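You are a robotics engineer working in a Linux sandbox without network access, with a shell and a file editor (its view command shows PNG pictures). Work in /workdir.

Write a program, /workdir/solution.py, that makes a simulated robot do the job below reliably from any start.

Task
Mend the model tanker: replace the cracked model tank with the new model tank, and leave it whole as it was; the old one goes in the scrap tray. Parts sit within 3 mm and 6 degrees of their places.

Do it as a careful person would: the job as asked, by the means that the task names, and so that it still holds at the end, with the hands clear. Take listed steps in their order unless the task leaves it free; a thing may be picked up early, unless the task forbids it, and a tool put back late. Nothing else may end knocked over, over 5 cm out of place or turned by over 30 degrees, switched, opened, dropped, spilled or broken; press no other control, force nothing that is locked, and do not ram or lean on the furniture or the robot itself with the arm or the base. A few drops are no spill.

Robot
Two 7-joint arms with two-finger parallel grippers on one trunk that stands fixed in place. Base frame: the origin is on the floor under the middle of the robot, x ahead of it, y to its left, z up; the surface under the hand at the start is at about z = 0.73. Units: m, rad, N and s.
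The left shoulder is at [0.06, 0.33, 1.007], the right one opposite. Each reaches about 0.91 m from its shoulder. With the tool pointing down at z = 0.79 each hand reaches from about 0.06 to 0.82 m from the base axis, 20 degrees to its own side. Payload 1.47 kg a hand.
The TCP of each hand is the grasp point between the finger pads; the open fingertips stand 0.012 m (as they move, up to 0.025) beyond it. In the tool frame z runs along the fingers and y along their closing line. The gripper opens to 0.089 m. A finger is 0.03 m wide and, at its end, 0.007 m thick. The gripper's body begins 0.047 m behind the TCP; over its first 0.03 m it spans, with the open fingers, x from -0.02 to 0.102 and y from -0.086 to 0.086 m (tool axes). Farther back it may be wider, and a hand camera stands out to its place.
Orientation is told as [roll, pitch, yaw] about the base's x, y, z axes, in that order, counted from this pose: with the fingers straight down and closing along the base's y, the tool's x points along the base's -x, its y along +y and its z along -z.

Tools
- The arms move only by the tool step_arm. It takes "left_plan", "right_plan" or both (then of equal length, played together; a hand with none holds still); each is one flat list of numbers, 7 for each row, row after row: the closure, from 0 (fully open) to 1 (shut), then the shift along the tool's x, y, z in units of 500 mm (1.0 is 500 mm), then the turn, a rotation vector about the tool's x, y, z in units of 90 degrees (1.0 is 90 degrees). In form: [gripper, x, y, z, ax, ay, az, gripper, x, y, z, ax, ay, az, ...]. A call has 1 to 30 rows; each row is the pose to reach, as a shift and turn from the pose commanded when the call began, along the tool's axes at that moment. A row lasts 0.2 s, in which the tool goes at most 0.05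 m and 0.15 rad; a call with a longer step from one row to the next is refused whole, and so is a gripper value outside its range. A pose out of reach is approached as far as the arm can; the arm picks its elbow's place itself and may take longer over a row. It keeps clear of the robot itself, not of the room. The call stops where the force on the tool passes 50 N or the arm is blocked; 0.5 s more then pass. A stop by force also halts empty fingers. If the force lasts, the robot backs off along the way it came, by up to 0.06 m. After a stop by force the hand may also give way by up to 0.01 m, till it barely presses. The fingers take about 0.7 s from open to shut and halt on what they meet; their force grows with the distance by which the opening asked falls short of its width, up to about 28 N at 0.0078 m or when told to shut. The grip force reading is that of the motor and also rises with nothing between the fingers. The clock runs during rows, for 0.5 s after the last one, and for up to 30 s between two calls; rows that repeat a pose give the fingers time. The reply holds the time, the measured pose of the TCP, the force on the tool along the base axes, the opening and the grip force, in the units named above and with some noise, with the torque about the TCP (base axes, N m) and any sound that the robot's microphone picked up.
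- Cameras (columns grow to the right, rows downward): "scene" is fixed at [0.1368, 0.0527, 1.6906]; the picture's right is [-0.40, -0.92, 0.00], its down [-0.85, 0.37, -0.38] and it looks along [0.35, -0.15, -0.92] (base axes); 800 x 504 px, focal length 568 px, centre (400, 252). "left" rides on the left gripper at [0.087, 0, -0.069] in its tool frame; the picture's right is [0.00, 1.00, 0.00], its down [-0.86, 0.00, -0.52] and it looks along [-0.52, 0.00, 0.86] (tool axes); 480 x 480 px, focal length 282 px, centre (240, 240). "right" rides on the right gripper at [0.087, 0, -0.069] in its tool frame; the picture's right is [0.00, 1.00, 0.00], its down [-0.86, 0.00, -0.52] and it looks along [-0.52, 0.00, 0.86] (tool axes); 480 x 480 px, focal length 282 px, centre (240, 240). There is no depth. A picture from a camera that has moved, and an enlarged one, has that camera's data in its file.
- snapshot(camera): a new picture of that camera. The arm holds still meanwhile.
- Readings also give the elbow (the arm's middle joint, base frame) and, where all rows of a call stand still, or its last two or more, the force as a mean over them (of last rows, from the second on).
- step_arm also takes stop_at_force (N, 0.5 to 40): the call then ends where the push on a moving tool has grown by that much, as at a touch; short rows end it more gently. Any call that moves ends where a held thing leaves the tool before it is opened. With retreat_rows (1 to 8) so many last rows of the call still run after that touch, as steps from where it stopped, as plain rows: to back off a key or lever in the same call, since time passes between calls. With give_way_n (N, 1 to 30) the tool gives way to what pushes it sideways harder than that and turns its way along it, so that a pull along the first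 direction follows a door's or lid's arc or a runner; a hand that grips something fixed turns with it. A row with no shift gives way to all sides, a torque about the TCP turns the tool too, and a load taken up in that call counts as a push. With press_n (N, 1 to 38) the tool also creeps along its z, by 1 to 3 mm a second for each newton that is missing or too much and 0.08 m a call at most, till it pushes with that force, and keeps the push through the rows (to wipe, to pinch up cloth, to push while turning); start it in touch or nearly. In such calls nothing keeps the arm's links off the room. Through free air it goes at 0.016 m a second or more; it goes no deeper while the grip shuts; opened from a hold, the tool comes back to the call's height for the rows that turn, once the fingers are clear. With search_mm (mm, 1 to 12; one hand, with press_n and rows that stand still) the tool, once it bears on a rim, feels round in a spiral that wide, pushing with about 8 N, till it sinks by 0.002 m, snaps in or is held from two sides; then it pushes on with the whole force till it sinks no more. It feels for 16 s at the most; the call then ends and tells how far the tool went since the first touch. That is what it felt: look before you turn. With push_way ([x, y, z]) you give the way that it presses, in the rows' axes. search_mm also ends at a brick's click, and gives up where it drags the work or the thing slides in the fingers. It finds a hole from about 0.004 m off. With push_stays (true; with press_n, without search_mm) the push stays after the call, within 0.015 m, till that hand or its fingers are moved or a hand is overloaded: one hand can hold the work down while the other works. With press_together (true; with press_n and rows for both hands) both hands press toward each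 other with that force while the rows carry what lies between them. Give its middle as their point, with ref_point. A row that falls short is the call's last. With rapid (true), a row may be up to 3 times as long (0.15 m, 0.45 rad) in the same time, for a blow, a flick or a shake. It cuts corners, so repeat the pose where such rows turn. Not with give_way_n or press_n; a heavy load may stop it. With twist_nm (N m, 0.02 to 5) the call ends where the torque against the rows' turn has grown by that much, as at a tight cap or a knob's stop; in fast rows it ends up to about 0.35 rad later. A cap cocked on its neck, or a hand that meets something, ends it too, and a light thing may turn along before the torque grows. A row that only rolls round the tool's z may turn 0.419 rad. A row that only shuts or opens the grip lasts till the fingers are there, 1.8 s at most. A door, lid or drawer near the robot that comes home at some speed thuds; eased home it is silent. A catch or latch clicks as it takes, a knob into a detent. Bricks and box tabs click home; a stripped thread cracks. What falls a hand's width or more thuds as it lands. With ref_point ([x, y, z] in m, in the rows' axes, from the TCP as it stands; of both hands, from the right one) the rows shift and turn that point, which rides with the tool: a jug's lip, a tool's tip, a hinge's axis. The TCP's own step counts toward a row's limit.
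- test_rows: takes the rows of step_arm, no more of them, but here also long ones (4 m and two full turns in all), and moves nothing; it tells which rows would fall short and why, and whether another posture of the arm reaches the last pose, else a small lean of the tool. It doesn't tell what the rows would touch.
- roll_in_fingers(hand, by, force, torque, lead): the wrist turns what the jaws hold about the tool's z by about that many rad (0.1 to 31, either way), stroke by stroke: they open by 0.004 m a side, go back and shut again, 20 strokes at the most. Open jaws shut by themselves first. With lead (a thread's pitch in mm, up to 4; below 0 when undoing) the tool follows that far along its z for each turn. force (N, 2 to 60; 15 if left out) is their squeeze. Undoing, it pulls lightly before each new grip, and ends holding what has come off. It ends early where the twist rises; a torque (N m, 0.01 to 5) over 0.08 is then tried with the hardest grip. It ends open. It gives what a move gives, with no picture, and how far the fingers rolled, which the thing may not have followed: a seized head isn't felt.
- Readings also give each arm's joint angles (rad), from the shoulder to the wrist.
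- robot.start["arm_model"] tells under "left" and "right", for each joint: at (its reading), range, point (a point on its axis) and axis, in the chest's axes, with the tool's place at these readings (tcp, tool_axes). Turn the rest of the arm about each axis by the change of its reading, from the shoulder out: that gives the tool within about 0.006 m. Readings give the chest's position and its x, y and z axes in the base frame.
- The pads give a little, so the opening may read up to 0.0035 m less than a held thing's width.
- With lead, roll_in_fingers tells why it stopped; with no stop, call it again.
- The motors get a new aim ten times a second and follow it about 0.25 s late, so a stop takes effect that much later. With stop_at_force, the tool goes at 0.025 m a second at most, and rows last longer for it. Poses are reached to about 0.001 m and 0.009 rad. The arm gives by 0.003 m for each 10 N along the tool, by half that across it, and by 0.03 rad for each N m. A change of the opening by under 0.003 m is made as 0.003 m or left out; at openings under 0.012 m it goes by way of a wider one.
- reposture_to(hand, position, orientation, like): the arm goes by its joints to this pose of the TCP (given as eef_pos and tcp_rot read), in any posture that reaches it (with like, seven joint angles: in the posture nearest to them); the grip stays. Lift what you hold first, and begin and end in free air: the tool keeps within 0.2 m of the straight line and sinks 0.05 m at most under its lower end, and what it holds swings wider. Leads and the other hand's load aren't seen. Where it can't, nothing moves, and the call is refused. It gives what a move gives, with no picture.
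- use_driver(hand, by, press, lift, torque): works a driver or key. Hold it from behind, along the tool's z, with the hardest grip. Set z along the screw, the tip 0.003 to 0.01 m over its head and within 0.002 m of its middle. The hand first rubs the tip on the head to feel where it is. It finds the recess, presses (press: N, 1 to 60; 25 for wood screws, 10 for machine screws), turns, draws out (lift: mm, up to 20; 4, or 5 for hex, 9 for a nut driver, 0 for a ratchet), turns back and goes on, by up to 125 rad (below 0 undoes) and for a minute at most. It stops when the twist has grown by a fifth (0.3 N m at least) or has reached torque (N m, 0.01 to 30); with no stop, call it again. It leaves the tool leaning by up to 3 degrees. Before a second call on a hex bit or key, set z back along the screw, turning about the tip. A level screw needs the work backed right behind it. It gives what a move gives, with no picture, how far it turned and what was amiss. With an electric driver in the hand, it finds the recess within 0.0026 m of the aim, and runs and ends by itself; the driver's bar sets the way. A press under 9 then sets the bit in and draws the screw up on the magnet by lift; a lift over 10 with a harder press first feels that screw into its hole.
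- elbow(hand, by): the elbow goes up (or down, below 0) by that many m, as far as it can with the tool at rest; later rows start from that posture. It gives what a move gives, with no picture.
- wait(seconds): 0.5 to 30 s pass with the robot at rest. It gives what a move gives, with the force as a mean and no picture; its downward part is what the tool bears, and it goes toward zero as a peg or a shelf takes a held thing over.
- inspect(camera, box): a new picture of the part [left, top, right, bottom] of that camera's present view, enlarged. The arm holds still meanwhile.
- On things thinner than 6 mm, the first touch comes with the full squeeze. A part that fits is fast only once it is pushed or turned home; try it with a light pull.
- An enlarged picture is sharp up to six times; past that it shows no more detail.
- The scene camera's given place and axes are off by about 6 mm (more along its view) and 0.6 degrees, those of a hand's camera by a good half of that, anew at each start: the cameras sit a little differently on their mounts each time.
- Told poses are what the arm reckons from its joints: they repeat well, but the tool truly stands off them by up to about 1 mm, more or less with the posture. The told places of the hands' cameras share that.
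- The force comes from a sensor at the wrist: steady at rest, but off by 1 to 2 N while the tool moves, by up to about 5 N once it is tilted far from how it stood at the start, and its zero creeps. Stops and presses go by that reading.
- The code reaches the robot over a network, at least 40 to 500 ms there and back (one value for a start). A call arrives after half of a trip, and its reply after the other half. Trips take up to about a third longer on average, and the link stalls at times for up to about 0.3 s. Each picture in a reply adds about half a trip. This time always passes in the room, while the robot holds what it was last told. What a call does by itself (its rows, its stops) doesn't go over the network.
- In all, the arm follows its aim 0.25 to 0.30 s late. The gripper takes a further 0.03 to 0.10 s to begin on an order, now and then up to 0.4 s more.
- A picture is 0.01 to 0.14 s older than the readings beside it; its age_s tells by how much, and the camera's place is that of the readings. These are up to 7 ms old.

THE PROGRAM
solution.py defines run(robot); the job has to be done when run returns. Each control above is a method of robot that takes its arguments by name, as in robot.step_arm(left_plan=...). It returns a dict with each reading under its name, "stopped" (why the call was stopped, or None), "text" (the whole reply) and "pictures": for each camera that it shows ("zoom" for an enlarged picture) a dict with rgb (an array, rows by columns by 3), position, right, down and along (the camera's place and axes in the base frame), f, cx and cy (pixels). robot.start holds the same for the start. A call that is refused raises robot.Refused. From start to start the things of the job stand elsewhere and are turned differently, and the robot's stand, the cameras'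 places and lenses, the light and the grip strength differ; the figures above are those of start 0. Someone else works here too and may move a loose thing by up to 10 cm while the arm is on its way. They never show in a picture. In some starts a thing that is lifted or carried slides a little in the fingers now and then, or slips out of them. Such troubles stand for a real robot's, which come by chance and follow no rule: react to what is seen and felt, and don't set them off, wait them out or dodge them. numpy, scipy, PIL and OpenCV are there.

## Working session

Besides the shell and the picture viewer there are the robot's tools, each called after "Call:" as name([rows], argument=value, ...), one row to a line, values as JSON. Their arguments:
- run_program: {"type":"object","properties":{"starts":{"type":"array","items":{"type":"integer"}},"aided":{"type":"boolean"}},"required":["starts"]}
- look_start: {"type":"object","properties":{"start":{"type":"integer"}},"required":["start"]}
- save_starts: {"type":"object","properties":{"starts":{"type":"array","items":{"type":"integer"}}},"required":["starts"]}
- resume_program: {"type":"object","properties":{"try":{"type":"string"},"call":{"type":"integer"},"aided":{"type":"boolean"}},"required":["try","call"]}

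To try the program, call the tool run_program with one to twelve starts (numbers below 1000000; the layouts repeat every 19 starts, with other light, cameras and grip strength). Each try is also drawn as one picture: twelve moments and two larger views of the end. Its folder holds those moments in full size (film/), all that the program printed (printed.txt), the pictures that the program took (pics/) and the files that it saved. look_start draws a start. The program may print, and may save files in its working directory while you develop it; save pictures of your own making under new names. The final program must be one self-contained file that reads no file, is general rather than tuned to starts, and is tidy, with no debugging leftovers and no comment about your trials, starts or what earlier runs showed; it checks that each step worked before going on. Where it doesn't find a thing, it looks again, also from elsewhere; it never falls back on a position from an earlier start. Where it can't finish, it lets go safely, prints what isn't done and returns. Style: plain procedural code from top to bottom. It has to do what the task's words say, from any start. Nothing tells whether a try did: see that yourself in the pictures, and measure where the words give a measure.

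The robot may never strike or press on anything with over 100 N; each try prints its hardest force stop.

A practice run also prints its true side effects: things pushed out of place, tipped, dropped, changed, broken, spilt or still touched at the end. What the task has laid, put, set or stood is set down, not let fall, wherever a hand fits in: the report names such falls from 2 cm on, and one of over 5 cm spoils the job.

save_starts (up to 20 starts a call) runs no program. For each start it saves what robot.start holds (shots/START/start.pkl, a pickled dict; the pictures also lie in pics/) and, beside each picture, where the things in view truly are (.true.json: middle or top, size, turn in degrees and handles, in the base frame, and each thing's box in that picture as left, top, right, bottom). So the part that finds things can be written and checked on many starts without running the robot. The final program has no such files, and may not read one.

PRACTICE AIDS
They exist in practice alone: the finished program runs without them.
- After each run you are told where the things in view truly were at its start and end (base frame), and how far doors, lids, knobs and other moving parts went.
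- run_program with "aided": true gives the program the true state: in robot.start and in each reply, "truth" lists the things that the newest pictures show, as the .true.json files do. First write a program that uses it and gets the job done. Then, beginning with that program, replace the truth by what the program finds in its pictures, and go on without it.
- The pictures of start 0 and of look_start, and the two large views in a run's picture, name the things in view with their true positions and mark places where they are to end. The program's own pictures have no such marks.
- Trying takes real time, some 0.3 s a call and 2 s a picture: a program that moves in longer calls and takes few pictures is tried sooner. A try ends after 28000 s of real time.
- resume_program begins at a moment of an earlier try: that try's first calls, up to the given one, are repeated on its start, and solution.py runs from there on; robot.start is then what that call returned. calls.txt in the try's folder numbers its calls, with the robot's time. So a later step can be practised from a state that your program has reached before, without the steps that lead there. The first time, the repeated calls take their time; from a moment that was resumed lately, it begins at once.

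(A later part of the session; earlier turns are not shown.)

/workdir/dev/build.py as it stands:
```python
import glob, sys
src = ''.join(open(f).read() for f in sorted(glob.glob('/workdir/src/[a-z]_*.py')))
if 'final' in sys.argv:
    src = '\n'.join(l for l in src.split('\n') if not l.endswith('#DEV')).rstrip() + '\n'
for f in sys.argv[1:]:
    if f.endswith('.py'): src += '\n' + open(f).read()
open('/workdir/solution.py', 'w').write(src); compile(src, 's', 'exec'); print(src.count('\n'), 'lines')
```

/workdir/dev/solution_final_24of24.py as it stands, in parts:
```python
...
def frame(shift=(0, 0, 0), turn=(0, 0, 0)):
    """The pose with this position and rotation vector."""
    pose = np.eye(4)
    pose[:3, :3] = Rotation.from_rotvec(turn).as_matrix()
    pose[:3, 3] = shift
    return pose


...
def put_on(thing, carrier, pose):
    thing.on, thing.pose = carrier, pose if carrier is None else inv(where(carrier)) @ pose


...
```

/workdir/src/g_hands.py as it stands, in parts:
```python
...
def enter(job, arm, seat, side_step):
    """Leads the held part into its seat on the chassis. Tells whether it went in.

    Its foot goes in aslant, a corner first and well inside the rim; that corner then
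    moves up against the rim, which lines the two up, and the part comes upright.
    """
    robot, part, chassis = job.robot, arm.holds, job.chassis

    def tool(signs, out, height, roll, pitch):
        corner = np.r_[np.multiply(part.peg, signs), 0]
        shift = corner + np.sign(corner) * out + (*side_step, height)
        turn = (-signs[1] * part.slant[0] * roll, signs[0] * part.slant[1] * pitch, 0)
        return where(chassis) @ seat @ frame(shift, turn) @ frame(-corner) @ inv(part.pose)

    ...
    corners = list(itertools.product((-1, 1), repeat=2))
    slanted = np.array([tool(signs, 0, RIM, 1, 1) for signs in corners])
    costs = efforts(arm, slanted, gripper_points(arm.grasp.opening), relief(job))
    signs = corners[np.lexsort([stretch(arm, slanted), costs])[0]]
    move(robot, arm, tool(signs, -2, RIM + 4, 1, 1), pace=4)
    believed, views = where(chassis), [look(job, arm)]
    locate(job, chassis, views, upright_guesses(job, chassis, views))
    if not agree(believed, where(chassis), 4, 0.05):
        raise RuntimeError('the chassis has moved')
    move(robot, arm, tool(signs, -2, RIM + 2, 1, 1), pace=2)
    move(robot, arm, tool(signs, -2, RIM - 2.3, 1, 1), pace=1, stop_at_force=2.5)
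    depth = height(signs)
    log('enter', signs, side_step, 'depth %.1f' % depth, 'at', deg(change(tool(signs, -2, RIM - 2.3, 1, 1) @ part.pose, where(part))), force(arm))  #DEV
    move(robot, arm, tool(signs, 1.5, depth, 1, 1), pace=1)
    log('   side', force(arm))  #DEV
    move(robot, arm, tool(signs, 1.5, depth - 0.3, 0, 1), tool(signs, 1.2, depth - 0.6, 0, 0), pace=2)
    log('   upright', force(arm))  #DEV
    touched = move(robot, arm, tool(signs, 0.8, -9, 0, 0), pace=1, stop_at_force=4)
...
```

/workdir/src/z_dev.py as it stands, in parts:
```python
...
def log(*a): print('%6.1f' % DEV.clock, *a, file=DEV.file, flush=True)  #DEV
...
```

```bash
cd /workdir && awk '$1>335 && $1<375' runs/048_start107/log.txt | cut -c1-190; awk '$1>300 && $1<440' runs/048_start107/truth.txt | cut -c1-330; echo ======; awk '$1>720 && $1<755' runs/048_start120/log.txt | cut -c1-190; awk '$1>700 && $1<820' runs/048_start120/truth.txt | cut -c1-330
```

```text
 335.2       c195 right [ 718.2 -197.2  861.3] off [2.1 1.6 8.6] F [-0.2, -0.3, 10.1] open 0.0 elb -0.2641 q3 -0.18  
 336.2       c196 right [ 717.7 -197.8  861.1] off [ 2.2  1.6 11.4] F [-0.1, 0.1, 11.8] open 0.0 elb -0.2651 q3 -0.18  
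 337.2       c197 right [ 718.6 -198.1  860.9] off [ 3.2  1.1 14.2] F [-0.1, 0.0, 14.7] open 0.0 elb -0.2651 q3 -0.17  
 338.2       c198 right [ 717.5 -197.4  860. ] off [ 3.3  1.5 16.3] F [-3.1, -1.0, 18.5] open 0.0 elb -0.2638 q3 -0.18 ['heard: snap'] 
 338.2    press [-0.21  0.39  1.7   1.09 -0.11  0.  ] F [-3.1, -1.0, 18.5]
 341.2       c199 right [ 717.4 -197.   873.8] off [-0.5  0.6  0.1] F [-0.3, 0.0, -0.3] open 0.0 elb -0.265 q3 -0.18  
 342.6       c200 right [ 717.  -197.2  898.7] off [-0.9  0.4  0. ] F [0.2, 0.0, 0.1] open 0.0 elb -0.2662 q3 -0.18  
 344.0       c201 right [ 716.9 -197.3  898.6] off [-0.1 -0.1 -0.1] F [-0.2, 0.1, -0.2] open 88.9 elb -0.2662 q3 -0.18  
 344.0 view 40 c202
 344.0    judge chassis 0.70 0.89 at [ 715.2 -162.5  736.9  -85.9    0.2] moved [ 0.54  0.04 -0.39 -0.08 -0.18  0.01]
 344.0 locate chassis 0.66 [ 715.2 -162.5  736.9  -85.9    0.2] ERR [-0.1 -0.4 -1.7] yaw 0.1 tilt 0
 344.0    judge rear strap 0.65 0.74 at [ 717.7 -198.5  782.5  -85.9    0.2] moved [-0.94  0.05 -0.45  0.   -0.01  0.08]
 344.0 locate rear strap 0.56 [ 717.7 -198.5  782.5  -85.9    0.2] ERR [-0.2 -0.4 -1.8] yaw 0.1 tilt 0
 344.0 placed rear strap [ 0.17 -0.14  0.45 -0.14  0.15 -0.03]
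 344.0 ==== ladder True
 344.0 plan ladder 1.2 right tilt 0.00 0.00 w 28 c 0 cam -1.0 to [ 715.3 -162.2  834.9  -85.9    0.2] chassis stretch [493, 622]
 350.0       c203 right [ 613.  -194.3  861.4] off [ 0.2 -0.2  0.2] F [-0.2, -0.2, 0.0] open 46.0 elb -0.322 q3 0.35  
 351.2       c204 right [ 608.5 -194.5  824.7] off [ 0.  -0.6 -0.6] F [-0.1, -0.3, -0.3] open 46.0 elb -0.3241 q3 0.35  
 351.2 view 41 c205
 351.2    judge ladder 0.92 0.91 at [ 608.6 -194.   737.9  -85.9    0. ] moved [ 0.11  0.07  0.61 -0.   -0.01 -0.03]
 351.2    judge ladder 0.84 0.78 at [ 607.9 -184.   738.   -85.8    0.2] moved [-0.1   0.04  0.17  0.08  0.15  0.04]
 351.2    judge ladder 0.86 0.83 at [ 609.2 -203.9  738.1  -85.8    0.2] moved [-0.15 -0.02  0.25 -0.21  0.11  0.03]
 351.2 locate ladder 0.88 [ 608.6 -194.   737.9  -85.9    0. ] ERR [-0.4 -0.  -1.2] yaw 0.1 tilt 0
 352.5       c206 right [ 608.8 -194.4  810.2] off [ 0.2 -0.4  0.6] F [0.1, 0.2, 0.1] open 46.0 elb -0.3247 q3 0.35  
 354.9       c207 right [ 608.5 -193.8  765.1] off [-0.1  0.2  0.5] F [0.0, 0.1, 0.0] open 46.0 elb -0.323 q3 0.32  
 356.1       c208 right [ 608.6 -193.8  765.3] off [0.  0.2 0.7] F [0.0, 0.0, -0.2] open 0.0 elb -0.323 q3 0.32  
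 357.3       c209 right [ 608.6 -193.8  765.3] off [0.  0.2 0.7] F [-0.1, -0.1, 0.2] open 45.6 elb -0.323 q3 0.32  
 357.3 TROUBLE the fingers did not close on the ladder
 358.7       c210 right [ 609.  -194.1  784.9] off [ 0.4 -0.1  0.3] F [0.1, 0.0, 0.0] open 45.6 elb -0.3239 q3 0.33  
 360.9       c211 right [ 608.6 -194.8  825.3] off [ 0.  -0.8  0.7] F [-0.2, 0.0, 0.0] open 45.6 elb -0.3251 q3 0.36  
 362.1       c212 right [ 608.5 -194.5  937.3] off [-0.1 -0.5  0.1] F [0.2, -0.1, -0.2] open 45.6 elb -0.3242 q3 0.39  
 365.3       c213 right [ 500.1 -310.  1059.9] off [ 0.1  0.  -0.1] F [0.0, 0.0, 0.3] open 45.6 elb -0.3289 q3 0.02  
 370.5       c214 right [ 530.3 -352.5 1040.5] off [ 0.3 -0.5  0.5] F [0.1, -0.1, -0.2] open 45.6 elb -0.3432 q3 -0.51  
 371.7       c215 right [ 529.9 -351.8 1040.3] off [-0.1  0.2  0.3] F [-0.2, 0.4, -0.3] open 88.9 elb -0.3429 q3 -0.51  
 301.1 c175 ed model tank [[689, -381, 769, -90, 0]] el tank strap [[713, -125, 814, -86, 0], [607, 47, 829, 4, 0]] anker chassis [[714, -143, 790, -86, 0]] ew model tank [[716, -161, 810, 94, 0]] tanker ladder [[609, -194, 744, -86, 0]] anker leaflet [[1000, -48, 863, -84, 0]]
 302.7 c177 ed model tank [[689, -381, 769, -90, 0]] el tank strap [[713, -125, 814, -86, 0], [718, -199, 874, -86, 1]] anker chassis [[714, -143, 790, -86, 0]] ew model tank [[716, -161, 810, 94, 0]] scrap tray [[692, -384, 751, -90, 0]] tanker ladder [[609, -194, 744, -86, 0]] anker leaflet [[1000, -48, 863, -84, 0]]
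 307.8 c179 ed model tank [[689, -381, 769, -90, 0]] el tank strap [[713, -125, 814, -86, 0], [718, -198, 870, -86, 0]] anker chassis [[714, -143, 790, -86, 0]] ew model tank [[716, -161, 810, 94, 0]] scrap tray [[692, -384, 751, -90, 0]] tanker ladder [[609, -194, 744, -86, 0]] anker leaflet [[1000, -48, 863, -84, 0]]
 311.0 c180 ed model tank [[689, -381, 769, -90, 0]] el tank strap [[713, -125, 814, -86, 0], [718, -197, 824, -86, 0]] anker chassis [[714, -143, 790, -86, 0]] ew model tank [[716, -161, 810, 94, 0]] scrap tray [[692, -384, 751, -90, 0]] tanker ladder [[609, -194, 744, -86, 0]] anker leaflet [[1000, -48, 863, -84, 0]]
 313.6 c181 ed model tank [[689, -381, 769, -90, 0]] el tank strap [[713, -125, 814, -86, 0], [719, -201, 824, -85, 12]] anker chassis [[714, -143, 790, -86, 0]] ew model tank [[716, -161, 810, 94, 0]] scrap tray [[692, -384, 751, -90, 0]] tanker ladder [[609, -194, 744, -86, 0]] anker leaflet [[1000, -48, 863, -84, 0]]
 314.8 c183 ed model tank [[689, -381, 769, -90, 0]] el tank strap [[713, -125, 814, -86, 0], [718, -202, 823, -86, 12]] anker chassis [[714, -143, 790, -86, 0]] ew model tank [[715, -161, 810, 94, 0]] scrap tray [[692, -384, 751, -90, 0]] tanker ladder [[609, -194, 744, -86, 0]] anker leaflet [[1000, -48, 863, -84, 0]]
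 317.9 c184 ed model tank [[689, -381, 769, -90, 0]] el tank strap [[713, -125, 814, -86, 0], [718, -202, 819, -86, 12]] anker chassis [[714, -143, 790, -86, 0]] ew model tank [[715, -161, 810, 94, 0]] scrap tray [[692, -384, 751, -90, 0]] tanker ladder [[609, -194, 744, -86, 0]] anker leaflet [[1000, -48, 863, -84, 0]]
 319.5 c185 ed model tank [[689, -381, 769, -90, 0]] el tank strap [[713, -125, 814, -86, 0], [718, -203, 819, -86, 12]] anker chassis [[714, -143, 790, -86, 0]] ew model tank [[715, -161, 810, 94, 0]] scrap tray [[692, -384, 751, -90, 0]] tanker ladder [[609, -194, 744, -86, 0]] anker leaflet [[1000, -48, 863, -84, 0]]
 320.9 c186 ed model tank [[689, -381, 769, -90, 0]] el tank strap [[713, -126, 814, -86, 0], [718, -198, 818, -86, 1]] anker chassis [[714, -144, 790, -86, 0]] ew model tank [[715, -161, 810, 94, 0]] scrap tray [[692, -384, 751, -90, 0]] tanker ladder [[609, -194, 744, -86, 0]] anker leaflet [[1000, -48, 863, -84, 0]]
 322.9 c187 ed model tank [[689, -381, 769, -90, 0]] el tank strap [[713, -126, 814, -86, 0], [718, -198, 815, -86, 1]] anker chassis [[714, -144, 790, -86, 0]] ew model tank [[715, -161, 810, 94, 0]] scrap tray [[692, -384, 751, -90, 0]] tanker ladder [[609, -194, 744, -86, 0]] anker leaflet [[1000, -48, 863, -84, 0]]
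 325.0 c188 ed model tank [[689, -381, 769, -90, 0]] el tank strap [[713, -126, 814, -86, 0], [718, -198, 815, -86, 0]] anker chassis [[714, -144, 790, -86, 0]] ew model tank [[715, -161, 810, 94, 0]] scrap tray [[692, -384, 751, -90, 0]] tanker ladder [[609, -194, 744, -86, 0]] anker leaflet [[1000, -48, 863, -84, 0]]
 332.1 c193 ed model tank [[689, -381, 769, -90, 0]] el tank strap [[713, -126, 814, -86, 0], [719, -198, 815, -86, 1]] anker chassis [[714, -144, 790, -86, 0]] ew model tank [[716, -161, 810, 94, 0]] scrap tray [[692, -384, 751, -90, 0]] tanker ladder [[609, -194, 744, -86, 0]] anker leaflet [[1000, -48, 863, -84, 0]]
 336.2 c197 ed model tank [[689, -381, 769, -90, 0]] el tank strap [[713, -126, 814, -86, 0], [719, -198, 815, -86, 2]] anker chassis [[714, -144, 790, -86, 0]] ew model tank [[716, -161, 810, 94, 0]] scrap tray [[692, -384, 751, -90, 0]] tanker ladder [[609, -194, 744, -86, 0]] anker leaflet [[1000, -48, 863, -84, 0]]
 337.2 c198 ed model tank [[689, -381, 769, -90, 0]] el tank strap [[713, -126, 814, -86, 0], [718, -198, 814, -86, 0]] anker chassis [[714, -144, 790, -86, 0]] ew model tank [[716, -161, 810, 94, 0]] scrap tray [[692, -384, 751, -90, 0]] tanker ladder [[609, -194, 744, -86, 0]] anker leaflet [[1000, -48, 863, -84, 0]]
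 352.5 c207 ed model tank [[689, -381, 769, -90, 0]] el tank strap [[713, -126, 814, -86, 0], [718, -198, 814, -86, 0]] anker chassis [[714, -144, 790, -86, 0]] ew model tank [[716, -161, 810, 94, 0]] scrap tray [[692, -384, 751, -90, 0]] tanker ladder [[603, -290, 744, -86, 0]] anker leaflet [[1000, -48, 863, -84, 0]]
 362.1 c213 ed model tank [[689, -381, 769, -90, 0]] el tank strap [[713, -126, 814, -86, 0], [718, -198, 814, -86, 0]] anker chassis [[714, -144, 790, -86, 0]] ew model tank [[716, -161, 810, 94, 0]] scrap tray [[692, -384, 751, -90, 0]] tanker ladder [[603, -290, 744, -86, 0]]
 386.0 c222 ed model tank [[689, -381, 769, -90, 0]] el tank strap [[713, -126, 814, -86, 0], [718, -198, 814, -86, 0]] anker chassis [[714, -144, 790, -86, 0]] ew model tank [[716, -161, 810, 94, 0]] scrap tray [[692, -384, 751, -90, 0]] tanker ladder [[603, -290, 744, -86, 0]] anker leaflet [[1000, -48, 863, -84, 0]]
 419.5 c231 ed model tank [[689, -381, 769, -90, 0]] el tank strap [[713, -126, 814, -86, 0], [718, -198, 814, -86, 0]] anker chassis [[714, -144, 790, -86, 0]] ew model tank [[716, -161, 810, 94, 0]] scrap tray [[692, -384, 751, -90, 0]] tanker ladder [[603, -290, 744, -86, 0]]
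======
 722.3       c367 right [681.3 -42.  877. ] off [-1.  -0.2 -0.2] F [1.1, 0.6, 0.3] open 0.0 elb -0.267 q3 0.27  
 723.7       c368 right [682.  -41.4 902.2] off [-0.3  0.4  0. ] F [1.0, 0.9, 0.4] open 0.0 elb -0.2671 q3 0.27  
 725.2       c369 right [682.  -41.6 901.8] off [ 0.  -0.2 -0.4] F [1.0, 0.7, 0.4] open 88.7 elb -0.2671 q3 0.27  
 725.2 view 73 c370
 725.2    judge chassis 0.70 0.90 at [ 690.5  -17.6  738.6 -107.7    0.1] moved [-0.12  0.42 -0.16 -0.02  0.05 -0.09]
 725.2 locate chassis 0.67 [ 690.5  -17.6  738.6 -107.7    0.1] ERR [ 1.  -0.5 -0. ] yaw 0.3 tilt 0
 725.2    judge rear strap 0.76 0.83 at [ 679.5  -51.8  783.7 -108.1    0.3] moved [ 0.49  0.23 -0.35  0.    0.01 -0.22]
 725.2 locate rear strap 0.69 [ 679.5  -51.8  783.7 -108.1    0.3] ERR [ 0.6  0.3 -0.6] yaw -0.1 tilt 0
 725.2 placed rear strap [-0.1  -0.09  0.15 -0.16 -0.26 -0.35]
 725.2 ==== ladder True
 725.2 plan ladder 1.5 right tilt 0.20 0.20 w 28 c 0 cam -1.0 to [ 690.5  -17.6  836.6 -107.7    0.1] chassis stretch [546, 613]
 727.7       c371 right [582.2  68.3 828.6] off [-0.5 -0.6 -0.2] F [1.3, 0.8, 0.5] open 46.1 elb -0.2289 q3 0.28  
 727.7 view 74 c372
 727.7    judge ladder 0.93 0.91 at [ 584.5   70.4  738.8 -108.1    0. ] moved [ 0.74  1.24  0.09 -0.01  0.01  0.05]
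 727.7    judge ladder 0.89 0.80 at [ 587.6   79.9  738.9 -108.1    0.2] moved [-0.03 -0.01  0.09 -0.16  0.06  0.01]
 727.7    judge ladder 0.90 0.84 at [ 581.4   60.9  738.9 -108.     0.1] moved [-0.07  0.02  0.15 -0.07  0.06  0.04]
 727.7 locate ladder 0.89 [ 584.5   70.4  738.8 -108.1    0. ] ERR [ 1.5  0.4 -0.3] yaw -0.1 tilt 0
 729.2       c373 right [583.4  67.1 813.8] off [-0.3 -0.7  0.5] F [1.0, 0.7, 0.9] open 46.1 elb -0.228 q3 0.28  
 731.6       c374 right [583.5  67.6 769.2] off [-0.2 -0.2  0.9] F [0.9, 0.8, 0.3] open 46.1 elb -0.22 q3 0.26  
 732.9       c375 right [583.4  67.5 768.1] off [-0.3 -0.3 -0.2] F [0.9, 0.7, 0.3] open 0.0 elb -0.2199 q3 0.26  
 734.6       c376 right [583.4  67.5 768.1] off [-0.3 -0.3 -0.2] F [1.0, 0.7, 0.4] open 46.1 elb -0.2199 q3 0.26  
 734.6 TROUBLE the fingers did not close on the ladder
 736.0       c377 right [583.   67.3 788.1] off [-0.7 -0.5 -0.2] F [1.0, 0.8, 0.2] open 46.1 elb -0.2241 q3 0.27  
 738.4       c378 right [583.2  67.  828.7] off [-0.5 -0.8  0.4] F [0.8, 0.9, 0.3] open 46.1 elb -0.2302 q3 0.29  
 739.6       c379 right [581.9  66.8 937.9] off [-1.8 -1.  -0.8] F [0.7, 0.9, -0.1] open 46.1 elb -0.242 q3 0.31  
 742.1       c380 right [ 499.5 -310.3 1060.3] off [-0.5 -0.3  0.3] F [1.2, 0.8, 0.7] open 46.1 elb -0.3332 q3 -0.08  
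 747.4       c381 right [ 529.9 -219.4 1040.3] off [-0.1  0.6  0.3] F [1.5, 0.8, 0.4] open 46.1 elb -0.3329 q3 -0.35  
 748.7       c382 right [ 529.7 -219.5 1040. ] off [-0.3  0.5  0. ] F [1.5, 0.8, 0.2] open 88.4 elb -0.3329 q3 -0.35  
 752.9       c383 left [ 530.2  239.6 1040.6] off [ 0.2 -0.4  0.6] F [-0.1, -0.6, -0.5] open 88.7 elb 0.3341 q3 -0.34  
 752.9 view 75 c384
 752.9 view 76 c385
 752.9 board 0.67 [644.  10.] 1.0
 752.9    judge chassis 0.57 0.58 at [ 690.3  -19.2  737.2 -107.6    0.1] moved [ 1.66  0.34 -1.47  0.01 -0.05  0.11]
 752.9    judge chassis 0.57 0.58 at [ 690.3  -19.3  737.1 -107.6    0.1] moved [ 0.41  2.57 -1.58  0.01 -0.06  2.37]
 752.9    judge chassis 0.57 0.53 at [ 690.9  -19.8  735.8 -107.8    0.1] moved [ 0.29  0.73 -1.26 -0.02 -0.02 -0.14]
 752.9    judge chassis 0.33 0.54 at [ 696.5  -19.4  739.2 -103.1    0. ] moved [-1.26 -7.82  0.57  0.02  0.01 -3.07]
 752.9    judge chassis 0.49 0.63 at [ 689.8  -18.9  738.1 -107.2    0.1] moved [ 1.02 -6.62 -1.14  0.04 -0.03 -4.14]
 752.9    judge chassis 0.28 0.10 at [ 675.9  -11.5  738.8 -117.9    0. ] moved [-2.65  7.59  0.15 -0.02 -0.01  2.13]
 752.9    judge chassis 0.30 0.19 at [ 679.6  -13.   739.  -114.8    0. ] moved [-0.39  4.01  0.12  0.   -0.02  3.1 ]
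 752.9 locate chassis 0.43 [ 690.3  -19.2  737.2 -107.6    0.1] ERR [ 0.8 -2.  -1.4] yaw 0.4 tilt 0
 752.9    judge scrap tray 0.98 0.77 at [ 639.4 -251.2  739.3  -89.1    0. ] moved [-0.25  0.03  0.97  0.01 -0.01 -0.05]
 752.9 locate scrap tray 0.86 [ 639.4 -251.2  739.3  -89.1    0. ] ERR [1.4 0.8 0.3] yaw -0.1 tilt 0
 752.9    judge cracked tank 0.82 0.83 at [ 639.7 -250.9  743.2  -89.3    0.1] moved [-0.14  0.47  0.08 -0.    0.   -0.32]
 752.9    judge cracked tank 0.51 0.47 at [ 662.4 -250.5  750.3  -89.5   51.4] moved [-0.11  1.31 -1.26 -0.14 -0.13 -0.13]
 752.9    judge cracked tank 0.74 0.46 at [ 622.2 -250.9  750.7  -89.1   52. ] moved [-0.19  1.65  3.09 -0.41 -0.28  0.  ]
 752.9    judge cracked tank 0.61 0.69 at [ 670.5 -250.3  766.7  -89.3   89.5] moved [-0.21  1.39 -4.09 -0.47  0.01  0.04]
 752.9    judge cracked tank 0.56 0.84 at [ 615.4 -251.1  766.4  -89.1   90.1] moved [-0.09 -1.08  2.44 -0.09 -0.18 -0.03]
 752.9    judge cracked tank 0.42 0.80 at [ 641.  -250.8  792.   -89.   179.8] moved [-0.06 -1.3  -0.34  0.19  0.05 -0.29]
 752.9 locate cracked tank 0.75 [ 639.7 -250.9  743.2  -89.3    0.1] ERR [1.7 1.1 0.9] yaw -0.3 tilt 0
 752.9 still home new tank True [ 0.15 -0.17 -1.76 -0.07 -0.   -0.04]
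 752.9 still home front strap True [ 1.43 -0.28  0.19  0.08  0.01 -0.27]
 752.9 still home rear strap True [-0.1  -0.09  0.15 -0.16 -0.26 -0.35]
 700.2 c353 ed model tank [[638, -252, 769, -89, 0]] el tank strap [[701, 17, 814, -108, 0], [679, -51, 815, -108, 0]] anker chassis [[695, 0, 790, -108, 0]] ew model tank [[690, -17, 810, -107, 0]] scrap tray [[638, -252, 751, -89, 0]] tanker ladder [[583, 70, 744, -108, 0]] anker leaflet [[968, -18, 863, -93, 0]]
 707.3 c358 ed model tank [[638, -252, 769, -89, 0]] el tank strap [[701, 17, 814, -108, 0], [679, -51, 815, -108, 1]] anker chassis [[695, 0, 790, -108, 0]] ew model tank [[690, -17, 810, -107, 0]] scrap tray [[638, -252, 751, -89, 0]] tanker ladder [[583, 70, 744, -108, 0]] anker leaflet [[968, -18, 863, -93, 0]]
 711.1 c360 ed model tank [[638, -252, 769, -89, 0]] el tank strap [[701, 17, 814, -108, 0], [680, -51, 815, -108, 2]] anker chassis [[695, 0, 790, -108, 0]] ew model tank [[690, -17, 810, -107, 0]] scrap tray [[638, -252, 751, -89, 0]] tanker ladder [[583, 70, 744, -108, 0]] anker leaflet [[968, -18, 863, -93, 0]]
 712.2 c361 ed model tank [[638, -252, 769, -89, 0]] el tank strap [[701, 17, 814, -108, 0], [680, -51, 815, -108, 1]] anker chassis [[695, 0, 790, -108, 0]] ew model tank [[690, -17, 810, -107, 0]] scrap tray [[638, -252, 751, -89, 0]] tanker ladder [[583, 70, 744, -108, 0]] anker leaflet [[968, -18, 863, -93, 0]]
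 713.3 c362 ed model tank [[638, -252, 769, -89, 0]] el tank strap [[701, 17, 814, -108, 0], [679, -51, 815, -108, 1]] anker chassis [[695, 0, 790, -108, 0]] ew model tank [[690, -17, 810, -107, 0]] scrap tray [[638, -252, 751, -89, 0]] tanker ladder [[583, 70, 744, -108, 0]] anker leaflet [[968, -18, 863, -93, 0]]
 714.4 c363 ed model tank [[638, -252, 769, -89, 0]] el tank strap [[701, 17, 814, -108, 0], [680, -51, 815, -108, 1]] anker chassis [[695, 0, 790, -108, 0]] ew model tank [[690, -17, 810, -107, 0]] scrap tray [[638, -252, 751, -89, 0]] tanker ladder [[583, 70, 744, -108, 0]] anker leaflet [[968, -18, 863, -93, 0]]
 715.5 c364 ed model tank [[638, -252, 769, -89, 0]] el tank strap [[701, 17, 814, -108, 0], [680, -51, 815, -108, 2]] anker chassis [[695, 0, 790, -108, 0]] ew model tank [[690, -17, 810, -107, 0]] scrap tray [[638, -252, 751, -89, 0]] tanker ladder [[583, 70, 744, -108, 0]] anker leaflet [[968, -18, 863, -93, 0]]
 717.7 c366 ed model tank [[638, -252, 769, -89, 0]] el tank strap [[701, 17, 814, -108, 0], [679, -52, 814, -108, 0]] anker chassis [[695, 0, 790, -108, 0]] ew model tank [[690, -17, 810, -107, 0]] scrap tray [[638, -252, 751, -89, 0]] tanker ladder [[583, 70, 744, -108, 0]] anker leaflet [[968, -18, 863, -93, 0]]
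 729.2 c374 ed model tank [[638, -252, 769, -89, 0]] el tank strap [[701, 17, 814, -108, 0], [679, -52, 814, -108, 0]] anker chassis [[695, 0, 790, -108, 0]] ew model tank [[690, -17, 810, -107, 0]] scrap tray [[638, -252, 751, -89, 0]] tanker ladder [[524, 37, 744, -109, 0]] anker leaflet [[968, -18, 863, -93, 0]]
 739.6 c380 ed model tank [[638, -252, 769, -89, 0]] el tank strap [[701, 17, 814, -108, 0], [679, -52, 814, -108, 0]] anker chassis [[695, 0, 790, -108, 0]] ew model tank [[690, -17, 810, -107, 0]] scrap tray [[638, -252, 751, -89, 0]] tanker ladder [[524, 37, 744, -109, 0]]
 759.8 c387 ed model tank [[638, -252, 769, -89, 0]] el tank strap [[701, 17, 814, -108, 0], [679, -52, 814, -108, 0]] anker chassis [[695, 0, 790, -108, 0]] ew model tank [[690, -17, 810, -107, 0]] scrap tray [[638, -252, 751, -89, 0]] tanker ladder [[524, 37, 744, -109, 0]] anker leaflet [[968, -18, 863, -93, 0]]
 797.5 c396 ed model tank [[638, -252, 769, -89, 0]] el tank strap [[701, 17, 814, -108, 0], [679, -52, 814, -108, 0]] anker chassis [[695, 0, 790, -108, 0]] ew model tank [[690, -17, 810, -107, 0]] scrap tray [[638, -252, 751, -89, 0]] tanker ladder [[524, 37, 744, -109, 0]]
```

```bash
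cd /workdir && python - <<'E'
import glob,re,collections
import numpy as np
cnt=collections.defaultdict(collections.Counter); rows=[]
for f in sorted(glob.glob('runs/0[34]*/log.txt')):
    if f<'runs/034': continue
    part=None; seq=[]; last=None
    def flush():
        if seq:
            ok=seq[-1][2]<2.8
            cnt[part.split()[-1]][len(seq) if ok else 'fail']+=1
            if len(seq)>2: rows.append((f[5:-8],part,ok,seq[:]))
    for l in open(f):
        w=l.split()
        if len(w)<2: continue
        if w[1] in('====','TROUBLE'):
            flush(); seq=[]
            if w[1]=='====': part=' '.join(w[2:-1])
        elif w[1]=='locate' and w[2]=='chassis':
            m=re.findall(r'\[(.*?)\]',l)
            p=np.array(m[0].split(),float); yaw=np.radians(p[3]); last=p
        elif w[1]=='enter':
            step=re.findall(r'\((.*?)\)',l)[1]; cur=(step,last)
        elif w[1]=='down':
            if not seq: first=cur[1]
            d=cur[1][:2]-first[:2]; yaw=np.radians(first[3])
            seq.append((cur[0], round(float(-np.sin(yaw)*d[0]+np.cos(yaw)*d[1]),1), float(w[2])))
    flush()
for k,v in cnt.items(): print(k,dict(v))
for r in rows: print(r[:3],' '.join('(%s|%+.1f)'%(s[0],s[1]) for s in r[3]))
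E
```

```text
tank {1: 55}
strap {1: 90, 2: 2, 3: 5, 4: 1, 5: 4, 'fail': 1}
ladder {1: 49, 3: 1, 2: 2}
('037_start57', 'front strap', True) (0, 0|+0.0) (0, 0.6|+0.1) (0, -0.6|-0.1)
('037_start57', 'ladder', True) (0, 0|+0.0) (0, 0.6|-0.1) (0, -0.6|-0.0)
('037_start58', 'rear strap', True) (0, 0|+0.0) (0, 0.6|+0.2) (0, -0.6|-0.1)
('037_start60', 'rear strap', True) (0, 0|+0.0) (0, 0.6|-1.1) (0, -0.6|-1.4) (1, 1.1|-2.9)
('038_start63', 'rear strap', True) (0, 0|+0.0) (0, 0.6|-0.2) (0, -0.6|+0.1)
('039_start68', 'rear strap', True) (0, 0|+0.0) (0, 0.6|+0.7) (0, -0.6|+1.2) (1, 1.1|+1.3) (-1, -1.1|+1.9)
('041_start66', 'front strap', True) (0, 0|+0.0) (0, 0.6|+0.1) (0, -0.6|-0.1) (1, 1.1|+0.0) (-1, -1.1|+0.2)
('042_start72', 'front strap', True) (0, 0|+0.0) (0, 0.6|+0.3) (0, -0.6|+0.1) (1, 1.1|-0.9) (-1, -1.1|+0.4)
('043_start72', 'rear strap', True) (0, 0|+0.0) (0, 0.6|+0.1) (0, -0.6|-0.1)
('048_start107', 'front strap', True) (0, 0|+0.0) (0, 0.6|+0.4) (0, -0.6|+0.3)
('048_start120', 'front strap', False) (0, 0|+0.0) (0, 0.6|+0.6) (0, -0.6|+0.5) (1, 1.1|+1.6) (-1, -1.1|+1.6) (-1.5, 0.3|+1.9) (1.5, -0.3|+3.1) (0, 1.7|+1.0) (0, -1.7|+7.3)
('048_start121', 'front strap', True) (0, 0|+0.0) (0, 0.6|+0.1) (0, -0.6|-0.0) (1, 1.1|+0.3) (-1, -1.1|+0.3)
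```

```bash
cd /workdir && cat > dev/o_bias.py <<'E'
_enter = enter
def enter(job, arm, seat, side_step):
    if arm.holds in job.straps:
        seat = seat @ frame((0, 1.4 if arm.holds is job.straps[0] else -1.4, 0))
    return _enter(job, arm, seat, side_step)
E
python dev/build.py dev/o_bias.py
```

```text
1833 lines
```

Call:
run_program(starts=[120,121,107,114,116,118], aided=true)

```text
start 120: the program ran to its end; ended at 495 s after 261 calls; force stops 0; side effects: none; picture: runs/049_start120/film.png
truly, at the start (base frame, m): model tanker chassis middle [0.694, 0.0, 0.79], turned -108.0 degrees; new model tank middle [0.722, 0.217, 0.766], turned -19.0 degrees; tanker ladder middle [0.688, -0.017, 0.842], turned -108.0 degrees; model tank strap middle [0.7, 0.017, 0.814], turned -108.0 degrees; model tank strap middle [0.677, -0.051, 0.814], turned -108.0 degrees; cracked model tank middle [0.688, -0.017, 0.81], turned -108.0 degrees; scrap tin top [0.638, -0.252, 0.743], turned -89.0 degrees; scrap tray middle [0.638, -0.252, 0.751], turned -89.0 degrees; tanker project board middle [0.644, 0.008, 0.739], turned -89.0 degrees
truly, at the end (base frame, m): model tanker chassis middle [0.695, 0.0, 0.79], turned -108.0 degrees; new model tank middle [0.689, -0.017, 0.81], turned -108.0 degrees; tanker ladder middle [0.689, -0.018, 0.842], turned -108.0 degrees; model tank strap middle [0.7, 0.017, 0.814], turned -108.0 degrees; model tank strap middle [0.678, -0.052, 0.814], turned -108.0 degrees; cracked model tank middle [0.638, -0.25, 0.769], turned 91.0 degrees; scrap tin top [0.638, -0.252, 0.743], turned -89.0 degrees; scrap tray middle [0.638, -0.252, 0.751], turned -89.0 degrees; tanker project board middle [0.644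, 0.008, 0.739], turned -89.0 degrees
The tanker is mended.

start 121: the program ran to its end; ended at 728 s after 353 calls; force stops 0; side effects: none; picture: runs/049_start121/film.png
truly, at the start (base frame, m): model tanker chassis middle [0.671, -0.053, 0.79], turned -91.0 degrees; new model tank middle [0.698, 0.194, 0.765], turned -16.0 degrees; tanker ladder middle [0.67, -0.071, 0.842], turned -91.0 degrees; model tank strap middle [0.671, -0.035, 0.814], turned -91.0 degrees; model tank strap middle [0.669, -0.107, 0.814], turned -91.0 degrees; cracked model tank middle [0.67, -0.071, 0.81], turned -91.0 degrees; scrap tin top [0.641, -0.348, 0.743], turned -88.0 degrees; scrap tray middle [0.641, -0.348, 0.751], turned -88.0 degrees; tanker project board middle [0.64, -0.087, 0.739], turned -88.0 degrees
truly, at the end (base frame, m): model tanker chassis middle [0.667, -0.054, 0.79], turned -93.0 degrees; new model tank middle [0.666, -0.071, 0.81], turned -93.0 degrees; tanker ladder middle [0.665, -0.072, 0.842], turned -93.0 degrees; model tank strap middle [0.668, -0.036, 0.814], turned -93.0 degrees; model tank strap middle [0.664, -0.108, 0.814], turned -93.0 degrees; cracked model tank middle [0.641, -0.347, 0.769], turned 93.0 degrees; scrap tin top [0.641, -0.347, 0.743], turned -88.0 degrees; scrap tray middle [0.641, -0.347, 0.751], turned -88.0 degrees; tanker project board middle [0.64, -0.087, 0.739], turned -88.0 degrees
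The tanker is mended.

start 107: the program ran to its end; ended at 680 s after 377 calls; force stops 0; side effects: none; picture: runs/049_start107/film.png
truly, at the start (base frame, m): model tanker chassis middle [0.714, -0.144, 0.79], turned -86.0 degrees; new model tank middle [0.741, 0.169, 0.766], turned -15.0 degrees; tanker ladder middle [0.716, -0.162, 0.842], turned -86.0 degrees; model tank strap middle [0.713, -0.126, 0.814], turned -86.0 degrees; model tank strap middle [0.719, -0.198, 0.814], turned -86.0 degrees; cracked model tank middle [0.716, -0.162, 0.81], turned -86.0 degrees; scrap tin top [0.692, -0.384, 0.743], turned -90.0 degrees; scrap tray middle [0.692, -0.384, 0.751], turned -90.0 degrees; tanker project board middle [0.702, -0.124, 0.739], turned -90.0 degrees
truly, at the end (base frame, m): model tanker chassis middle [0.715, -0.144, 0.79], turned -86.0 degrees; new model tank middle [0.717, -0.162, 0.81], turned 95.0 degrees; tanker ladder middle [0.717, -0.161, 0.842], turned -86.0 degrees; model tank strap middle [0.714, -0.126, 0.814], turned -86.0 degrees; model tank strap middle [0.719, -0.198, 0.814], turned -86.0 degrees; cracked model tank middle [0.69, -0.384, 0.769], turned -90.0 degrees; scrap tin top [0.692, -0.384, 0.743], turned -90.0 degrees; scrap tray middle [0.692, -0.384, 0.751], turned -90.0 degrees; tanker project board middle [0.703, -0.124, 0.739], turned -90.0 degrees
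Trouble: the front strap does not go into its seat
The tanker is mended.

start 114: the program ran to its end; ended at 456 s after 266 calls; force stops 0; side effects: none; picture: runs/049_start114/film.png
truly, at the start (base frame, m): model tanker chassis middle [0.42, 0.02, 0.79], turned -87.0 degrees; new model tank middle [0.499, 0.227, 0.765], turned -35.0 degrees; tanker ladder middle [0.421, 0.002, 0.842], turned -87.0 degrees; model tank strap middle [0.419, 0.038, 0.814], turned -87.0 degrees; model tank strap middle [0.423, -0.034, 0.814], turned -87.0 degrees; cracked model tank middle [0.421, 0.002, 0.81], turned -87.0 degrees; scrap tin top [0.486, -0.278, 0.743], turned -91.0 degrees; scrap tray middle [0.486, -0.278, 0.751], turned -91.0 degrees; tanker project board middle [0.501, -0.019, 0.739], turned -91.0 degrees
truly, at the end (base frame, m): model tanker chassis middle [0.42, 0.019, 0.79], turned -87.0 degrees; new model tank middle [0.421, 0.001, 0.81], turned -87.0 degrees; tanker ladder middle [0.421, 0.002, 0.842], turned -86.0 degrees; model tank strap middle [0.419, 0.037, 0.814], turned -87.0 degrees; model tank strap middle [0.423, -0.035, 0.814], turned -87.0 degrees; cracked model tank middle [0.484, -0.277, 0.769], turned 88.0 degrees; scrap tin top [0.486, -0.278, 0.743], turned -91.0 degrees; scrap tray middle [0.486, -0.278, 0.751], turned -91.0 degrees; tanker project board middle [0.501, -0.019, 0.739], turned -91.0 degrees; tanker leaflet middle [0.85, -0.056, 0.863], turned -91.0 degrees
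The tanker is mended.

start 116: the program ran to its end; ended at 529 s after 299 calls; force stops 0; side effects: none; picture: runs/049_start116/film.png
truly, at the start (base frame, m): model tanker chassis middle [0.593, 0.032, 0.79], turned -91.0 degrees; new model tank middle [0.586, 0.315, 0.765], turned 75.0 degrees; tanker ladder middle [0.593, 0.014, 0.842], turned -91.0 degrees; model tank strap middle [0.594, 0.05, 0.814], turned -91.0 degrees; model tank strap middle [0.592, -0.022, 0.814], turned -91.0 degrees; cracked model tank middle [0.593, 0.014, 0.81], turned -91.0 degrees; scrap tin top [0.505, -0.23, 0.743], turned -91.0 degrees; tanker project board middle [0.519, 0.03, 0.739], turned -91.0 degrees; scrap tray middle [0.505, -0.23, 0.751], turned -91.0 degrees
truly, at the end (base frame, m): model tanker chassis middle [0.594, 0.032, 0.79], turned -91.0 degrees; new model tank middle [0.594, 0.015, 0.81], turned -91.0 degrees; tanker ladder middle [0.594, 0.014, 0.842], turned -91.0 degrees; model tank strap middle [0.594, 0.05, 0.814], turned -91.0 degrees; model tank strap middle [0.593, -0.022, 0.814], turned -91.0 degrees; cracked model tank middle [0.507, -0.229, 0.769], turned 89.0 degrees; scrap tray middle [0.505, -0.23, 0.751], turned -91.0 degrees; tanker project board middle [0.519, 0.03, 0.739], turned -91.0 degrees; tanker leaflet middle [0.821, 0.048, 0.863], turned -86.0 degrees
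The tanker is mended.

start 118: the program ran to its end; ended at 609 s after 277 calls; force stops 0; side effects: none; picture: runs/049_start118/film.png
truly, at the start (base frame, m): model tanker chassis middle [0.463, -0.028, 0.79], turned -96.0 degrees; new model tank middle [0.489, 0.172, 0.765], turned -20.0 degrees; tanker ladder middle [0.461, -0.046, 0.842], turned -96.0 degrees; model tank strap middle [0.465, -0.011, 0.814], turned -96.0 degrees; model tank strap middle [0.457, -0.082, 0.814], turned -96.0 degrees; cracked model tank middle [0.461, -0.046, 0.81], turned -96.0 degrees; scrap tin top [0.485, -0.316, 0.743], turned -93.0 degrees; tanker project board middle [0.508, -0.057, 0.739], turned -93.0 degrees; scrap tray middle [0.485, -0.316, 0.751], turned -93.0 degrees
truly, at the end (base frame, m): model tanker chassis middle [0.463, -0.029, 0.79], turned -96.0 degrees; new model tank middle [0.461, -0.047, 0.81], turned -96.0 degrees; tanker ladder middle [0.462, -0.048, 0.842], turned -97.0 degrees; model tank strap middle [0.465, -0.011, 0.814], turned -96.0 degrees; model tank strap middle [0.457, -0.083, 0.814], turned -96.0 degrees; cracked model tank middle [0.488, -0.315, 0.769], turned 87.0 degrees; scrap tray middle [0.485, -0.316, 0.751], turned -93.0 degrees; tanker project board middle [0.508, -0.057, 0.739], turned -93.0 degrees; tanker leaflet middle [0.835, -0.045, 0.863], turned -98.0 degrees
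The tanker is mended.
```

```bash
cd /workdir && dev/sum.sh 049 | grep -E "==|strap True|!!|END" | cut -c1-220; python - <<'E'
s=open('src/g_hands.py').read()
old="""        raise RuntimeError('the chassis has moved')
"""
new=old+"""    if any(side_step):
        put_on(chassis, None, believed)
"""
assert s.count(old)==1
s=s.replace(old,new)
old="""    moves up against the rim, which lines the two up, and the part comes upright.
"""
new=old+"""    Side steps count from the first measurement, since a tank that is nudged draws later ones along.
"""
assert s.count(old)==1
s=s.replace(old,new)
open('src/g_hands.py','w').write(s)
E
diff src_bak7/g_hands.py src/g_hands.py; python dev/build.py dev/o_bias.py
```

```text
== 049_start107
 213.6 front strap True R.0 p9:-0.1 R.0 d6.5 d6.9 {chassis s0.35} d7.2 {chassis s0.36} d7.3 {chassis s0.37} d7.0 {chassis s0.33} d6.9 {chassis s0.42} d7.7 {chassis s0.42} d7.4 {chassis s0.45} d6.7 !! the front strap does
 417.8 front strap True R.0 p9:0.1 R.0 d6.3 d6.4 d5.0 {chassis s0.47} d6.1 d0.6 <snap> P14.4 OK 0.1 0.2 0.1 
 536.3 rear strap True R.0 p9:-0.4 R.0 d6.8 d1.2 <snap> P19.3 {chassis s0.47} OK 0.2 0.0 0.5 
 606.9 ladder True R.0 p9:-0.2 R.0 d6.8 d0.1 OK -0.7 0.5 0.3 {chassis s0.46} END
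== 049_start114
 195.5 front strap True L.0 p9:-0.3 L.0 d5.9 d6.2 d6.5 d6.1 d5.8 d6.1 d6.5 d6.4 d0.6 <snap> P11.8 OK -0.1 -0.1 0.1 
 340.0 rear strap True R.0 p9:-0.2 R.0 d1.1 <snap> P12.8 OK -0.0 0.1 0.2 
 397.0 ladder True R.0 p9:0.1 R.0 d0.2 OK -0.8 0.1 0.4 END
== 049_start116
 241.6 front strap True L.0 p9:-0.2 L.0 d5.9 d6.5 d5.2 d5.8 d5.0 d6.0 d6.1 d6.3 d0.4 <snap> P20.8 OK -0.1 0.1 -0.2 
 405.5 rear strap True L.0 p9:-0.1 L.0 d5.7 d0.2 <snap> P20.6 OK 0.2 -0.1 -0.2 
 472.4 ladder True L.0 p9:0.3 L.0 d-0.5 OK 0.6 0.3 0.3 END
== 049_start118
 235.1 front strap True L.0 p9:-0.2 L.0 d6.1 d6.0 d5.1 d6.0 d5.0 d5.9 d6.0 d5.7 d0.3 <snap> P20.7 OK 0.1 -0.2 -0.3 
 440.7 rear strap True L.0 p9:-0.4 L.0 d5.5 d-0.4 <snap> P16.2 OK -0.1 0.1 -0.4 
 529.4 ladder True L.0 p9:-0.4 L.0 d1.0 OK 0.4 0.3 0.6 END
== 049_start120
 249.0 front strap True R.2 p9:0.4 R.2 d6.8 d6.6 d3.1 d6.5 d0.9 <snap> P16.8 OK -0.2 -0.2 0.1 
 365.3 rear strap True R.0 p9:0.2 R.0 d6.8 d1.6 <snap> P26.3 OK -0.1 -0.2 0.9 
 436.9 ladder True R.2 p9:0.4 R.1 d0.5 OK -0.4 -0.0 1.0 END
== 049_start121
 275.4 front strap True R.2 p9:0.1 R.2 HOLD[2.5, 0.0, -0.9, 0.0, -1.8, 0.0] d4.7 HOLD[-2.0, -0.0, 1.5, 0.0, 0.8, -0.0] d6.5 d5.9 d6.5 d5.3 d5.9 d5.4 d6.4 d0.1 <snap> P21.8 OK 0.1 0.1 -0.2 
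 474.6 rear strap True R.0 p9:0.1 R.0 d6.5 d6.0 d6.0 d6.2 d6.0 d6.3 d6.4 d0.4 <snap> P16.3 OK 0.5 -0.0 -0.1 
 656.5 ladder True R.0 p9:0.1 R.0 d-0.1 OK -0.1 -0.3 0.2 {chassis s0.48} END
66a67,75
> def is_still_home(job, part):
>     """Whether a part sits where it was put on the chassis. What seems amiss from afar is looked at from nearby."""
>     if is_home(part, 5, 0.1):
>         return True
>     views = look_around(job, where(part)[:2, 3])
>     rest(job, views[0].arm)
>     return all(locate(job, thing, views, []) for thing in (job.chassis, part)) and is_home(part, 5, 0.1)
> 
> 
98c107
<             part.placed = is_home(part, 5, 0.1)
---
>             part.placed = is_still_home(job, part)
313a323
>     Side steps count from the first measurement, since a tank that is nudged draws later ones along.
334a345,346
>     if any(side_step):
>         put_on(chassis, None, believed)
1836 lines
```

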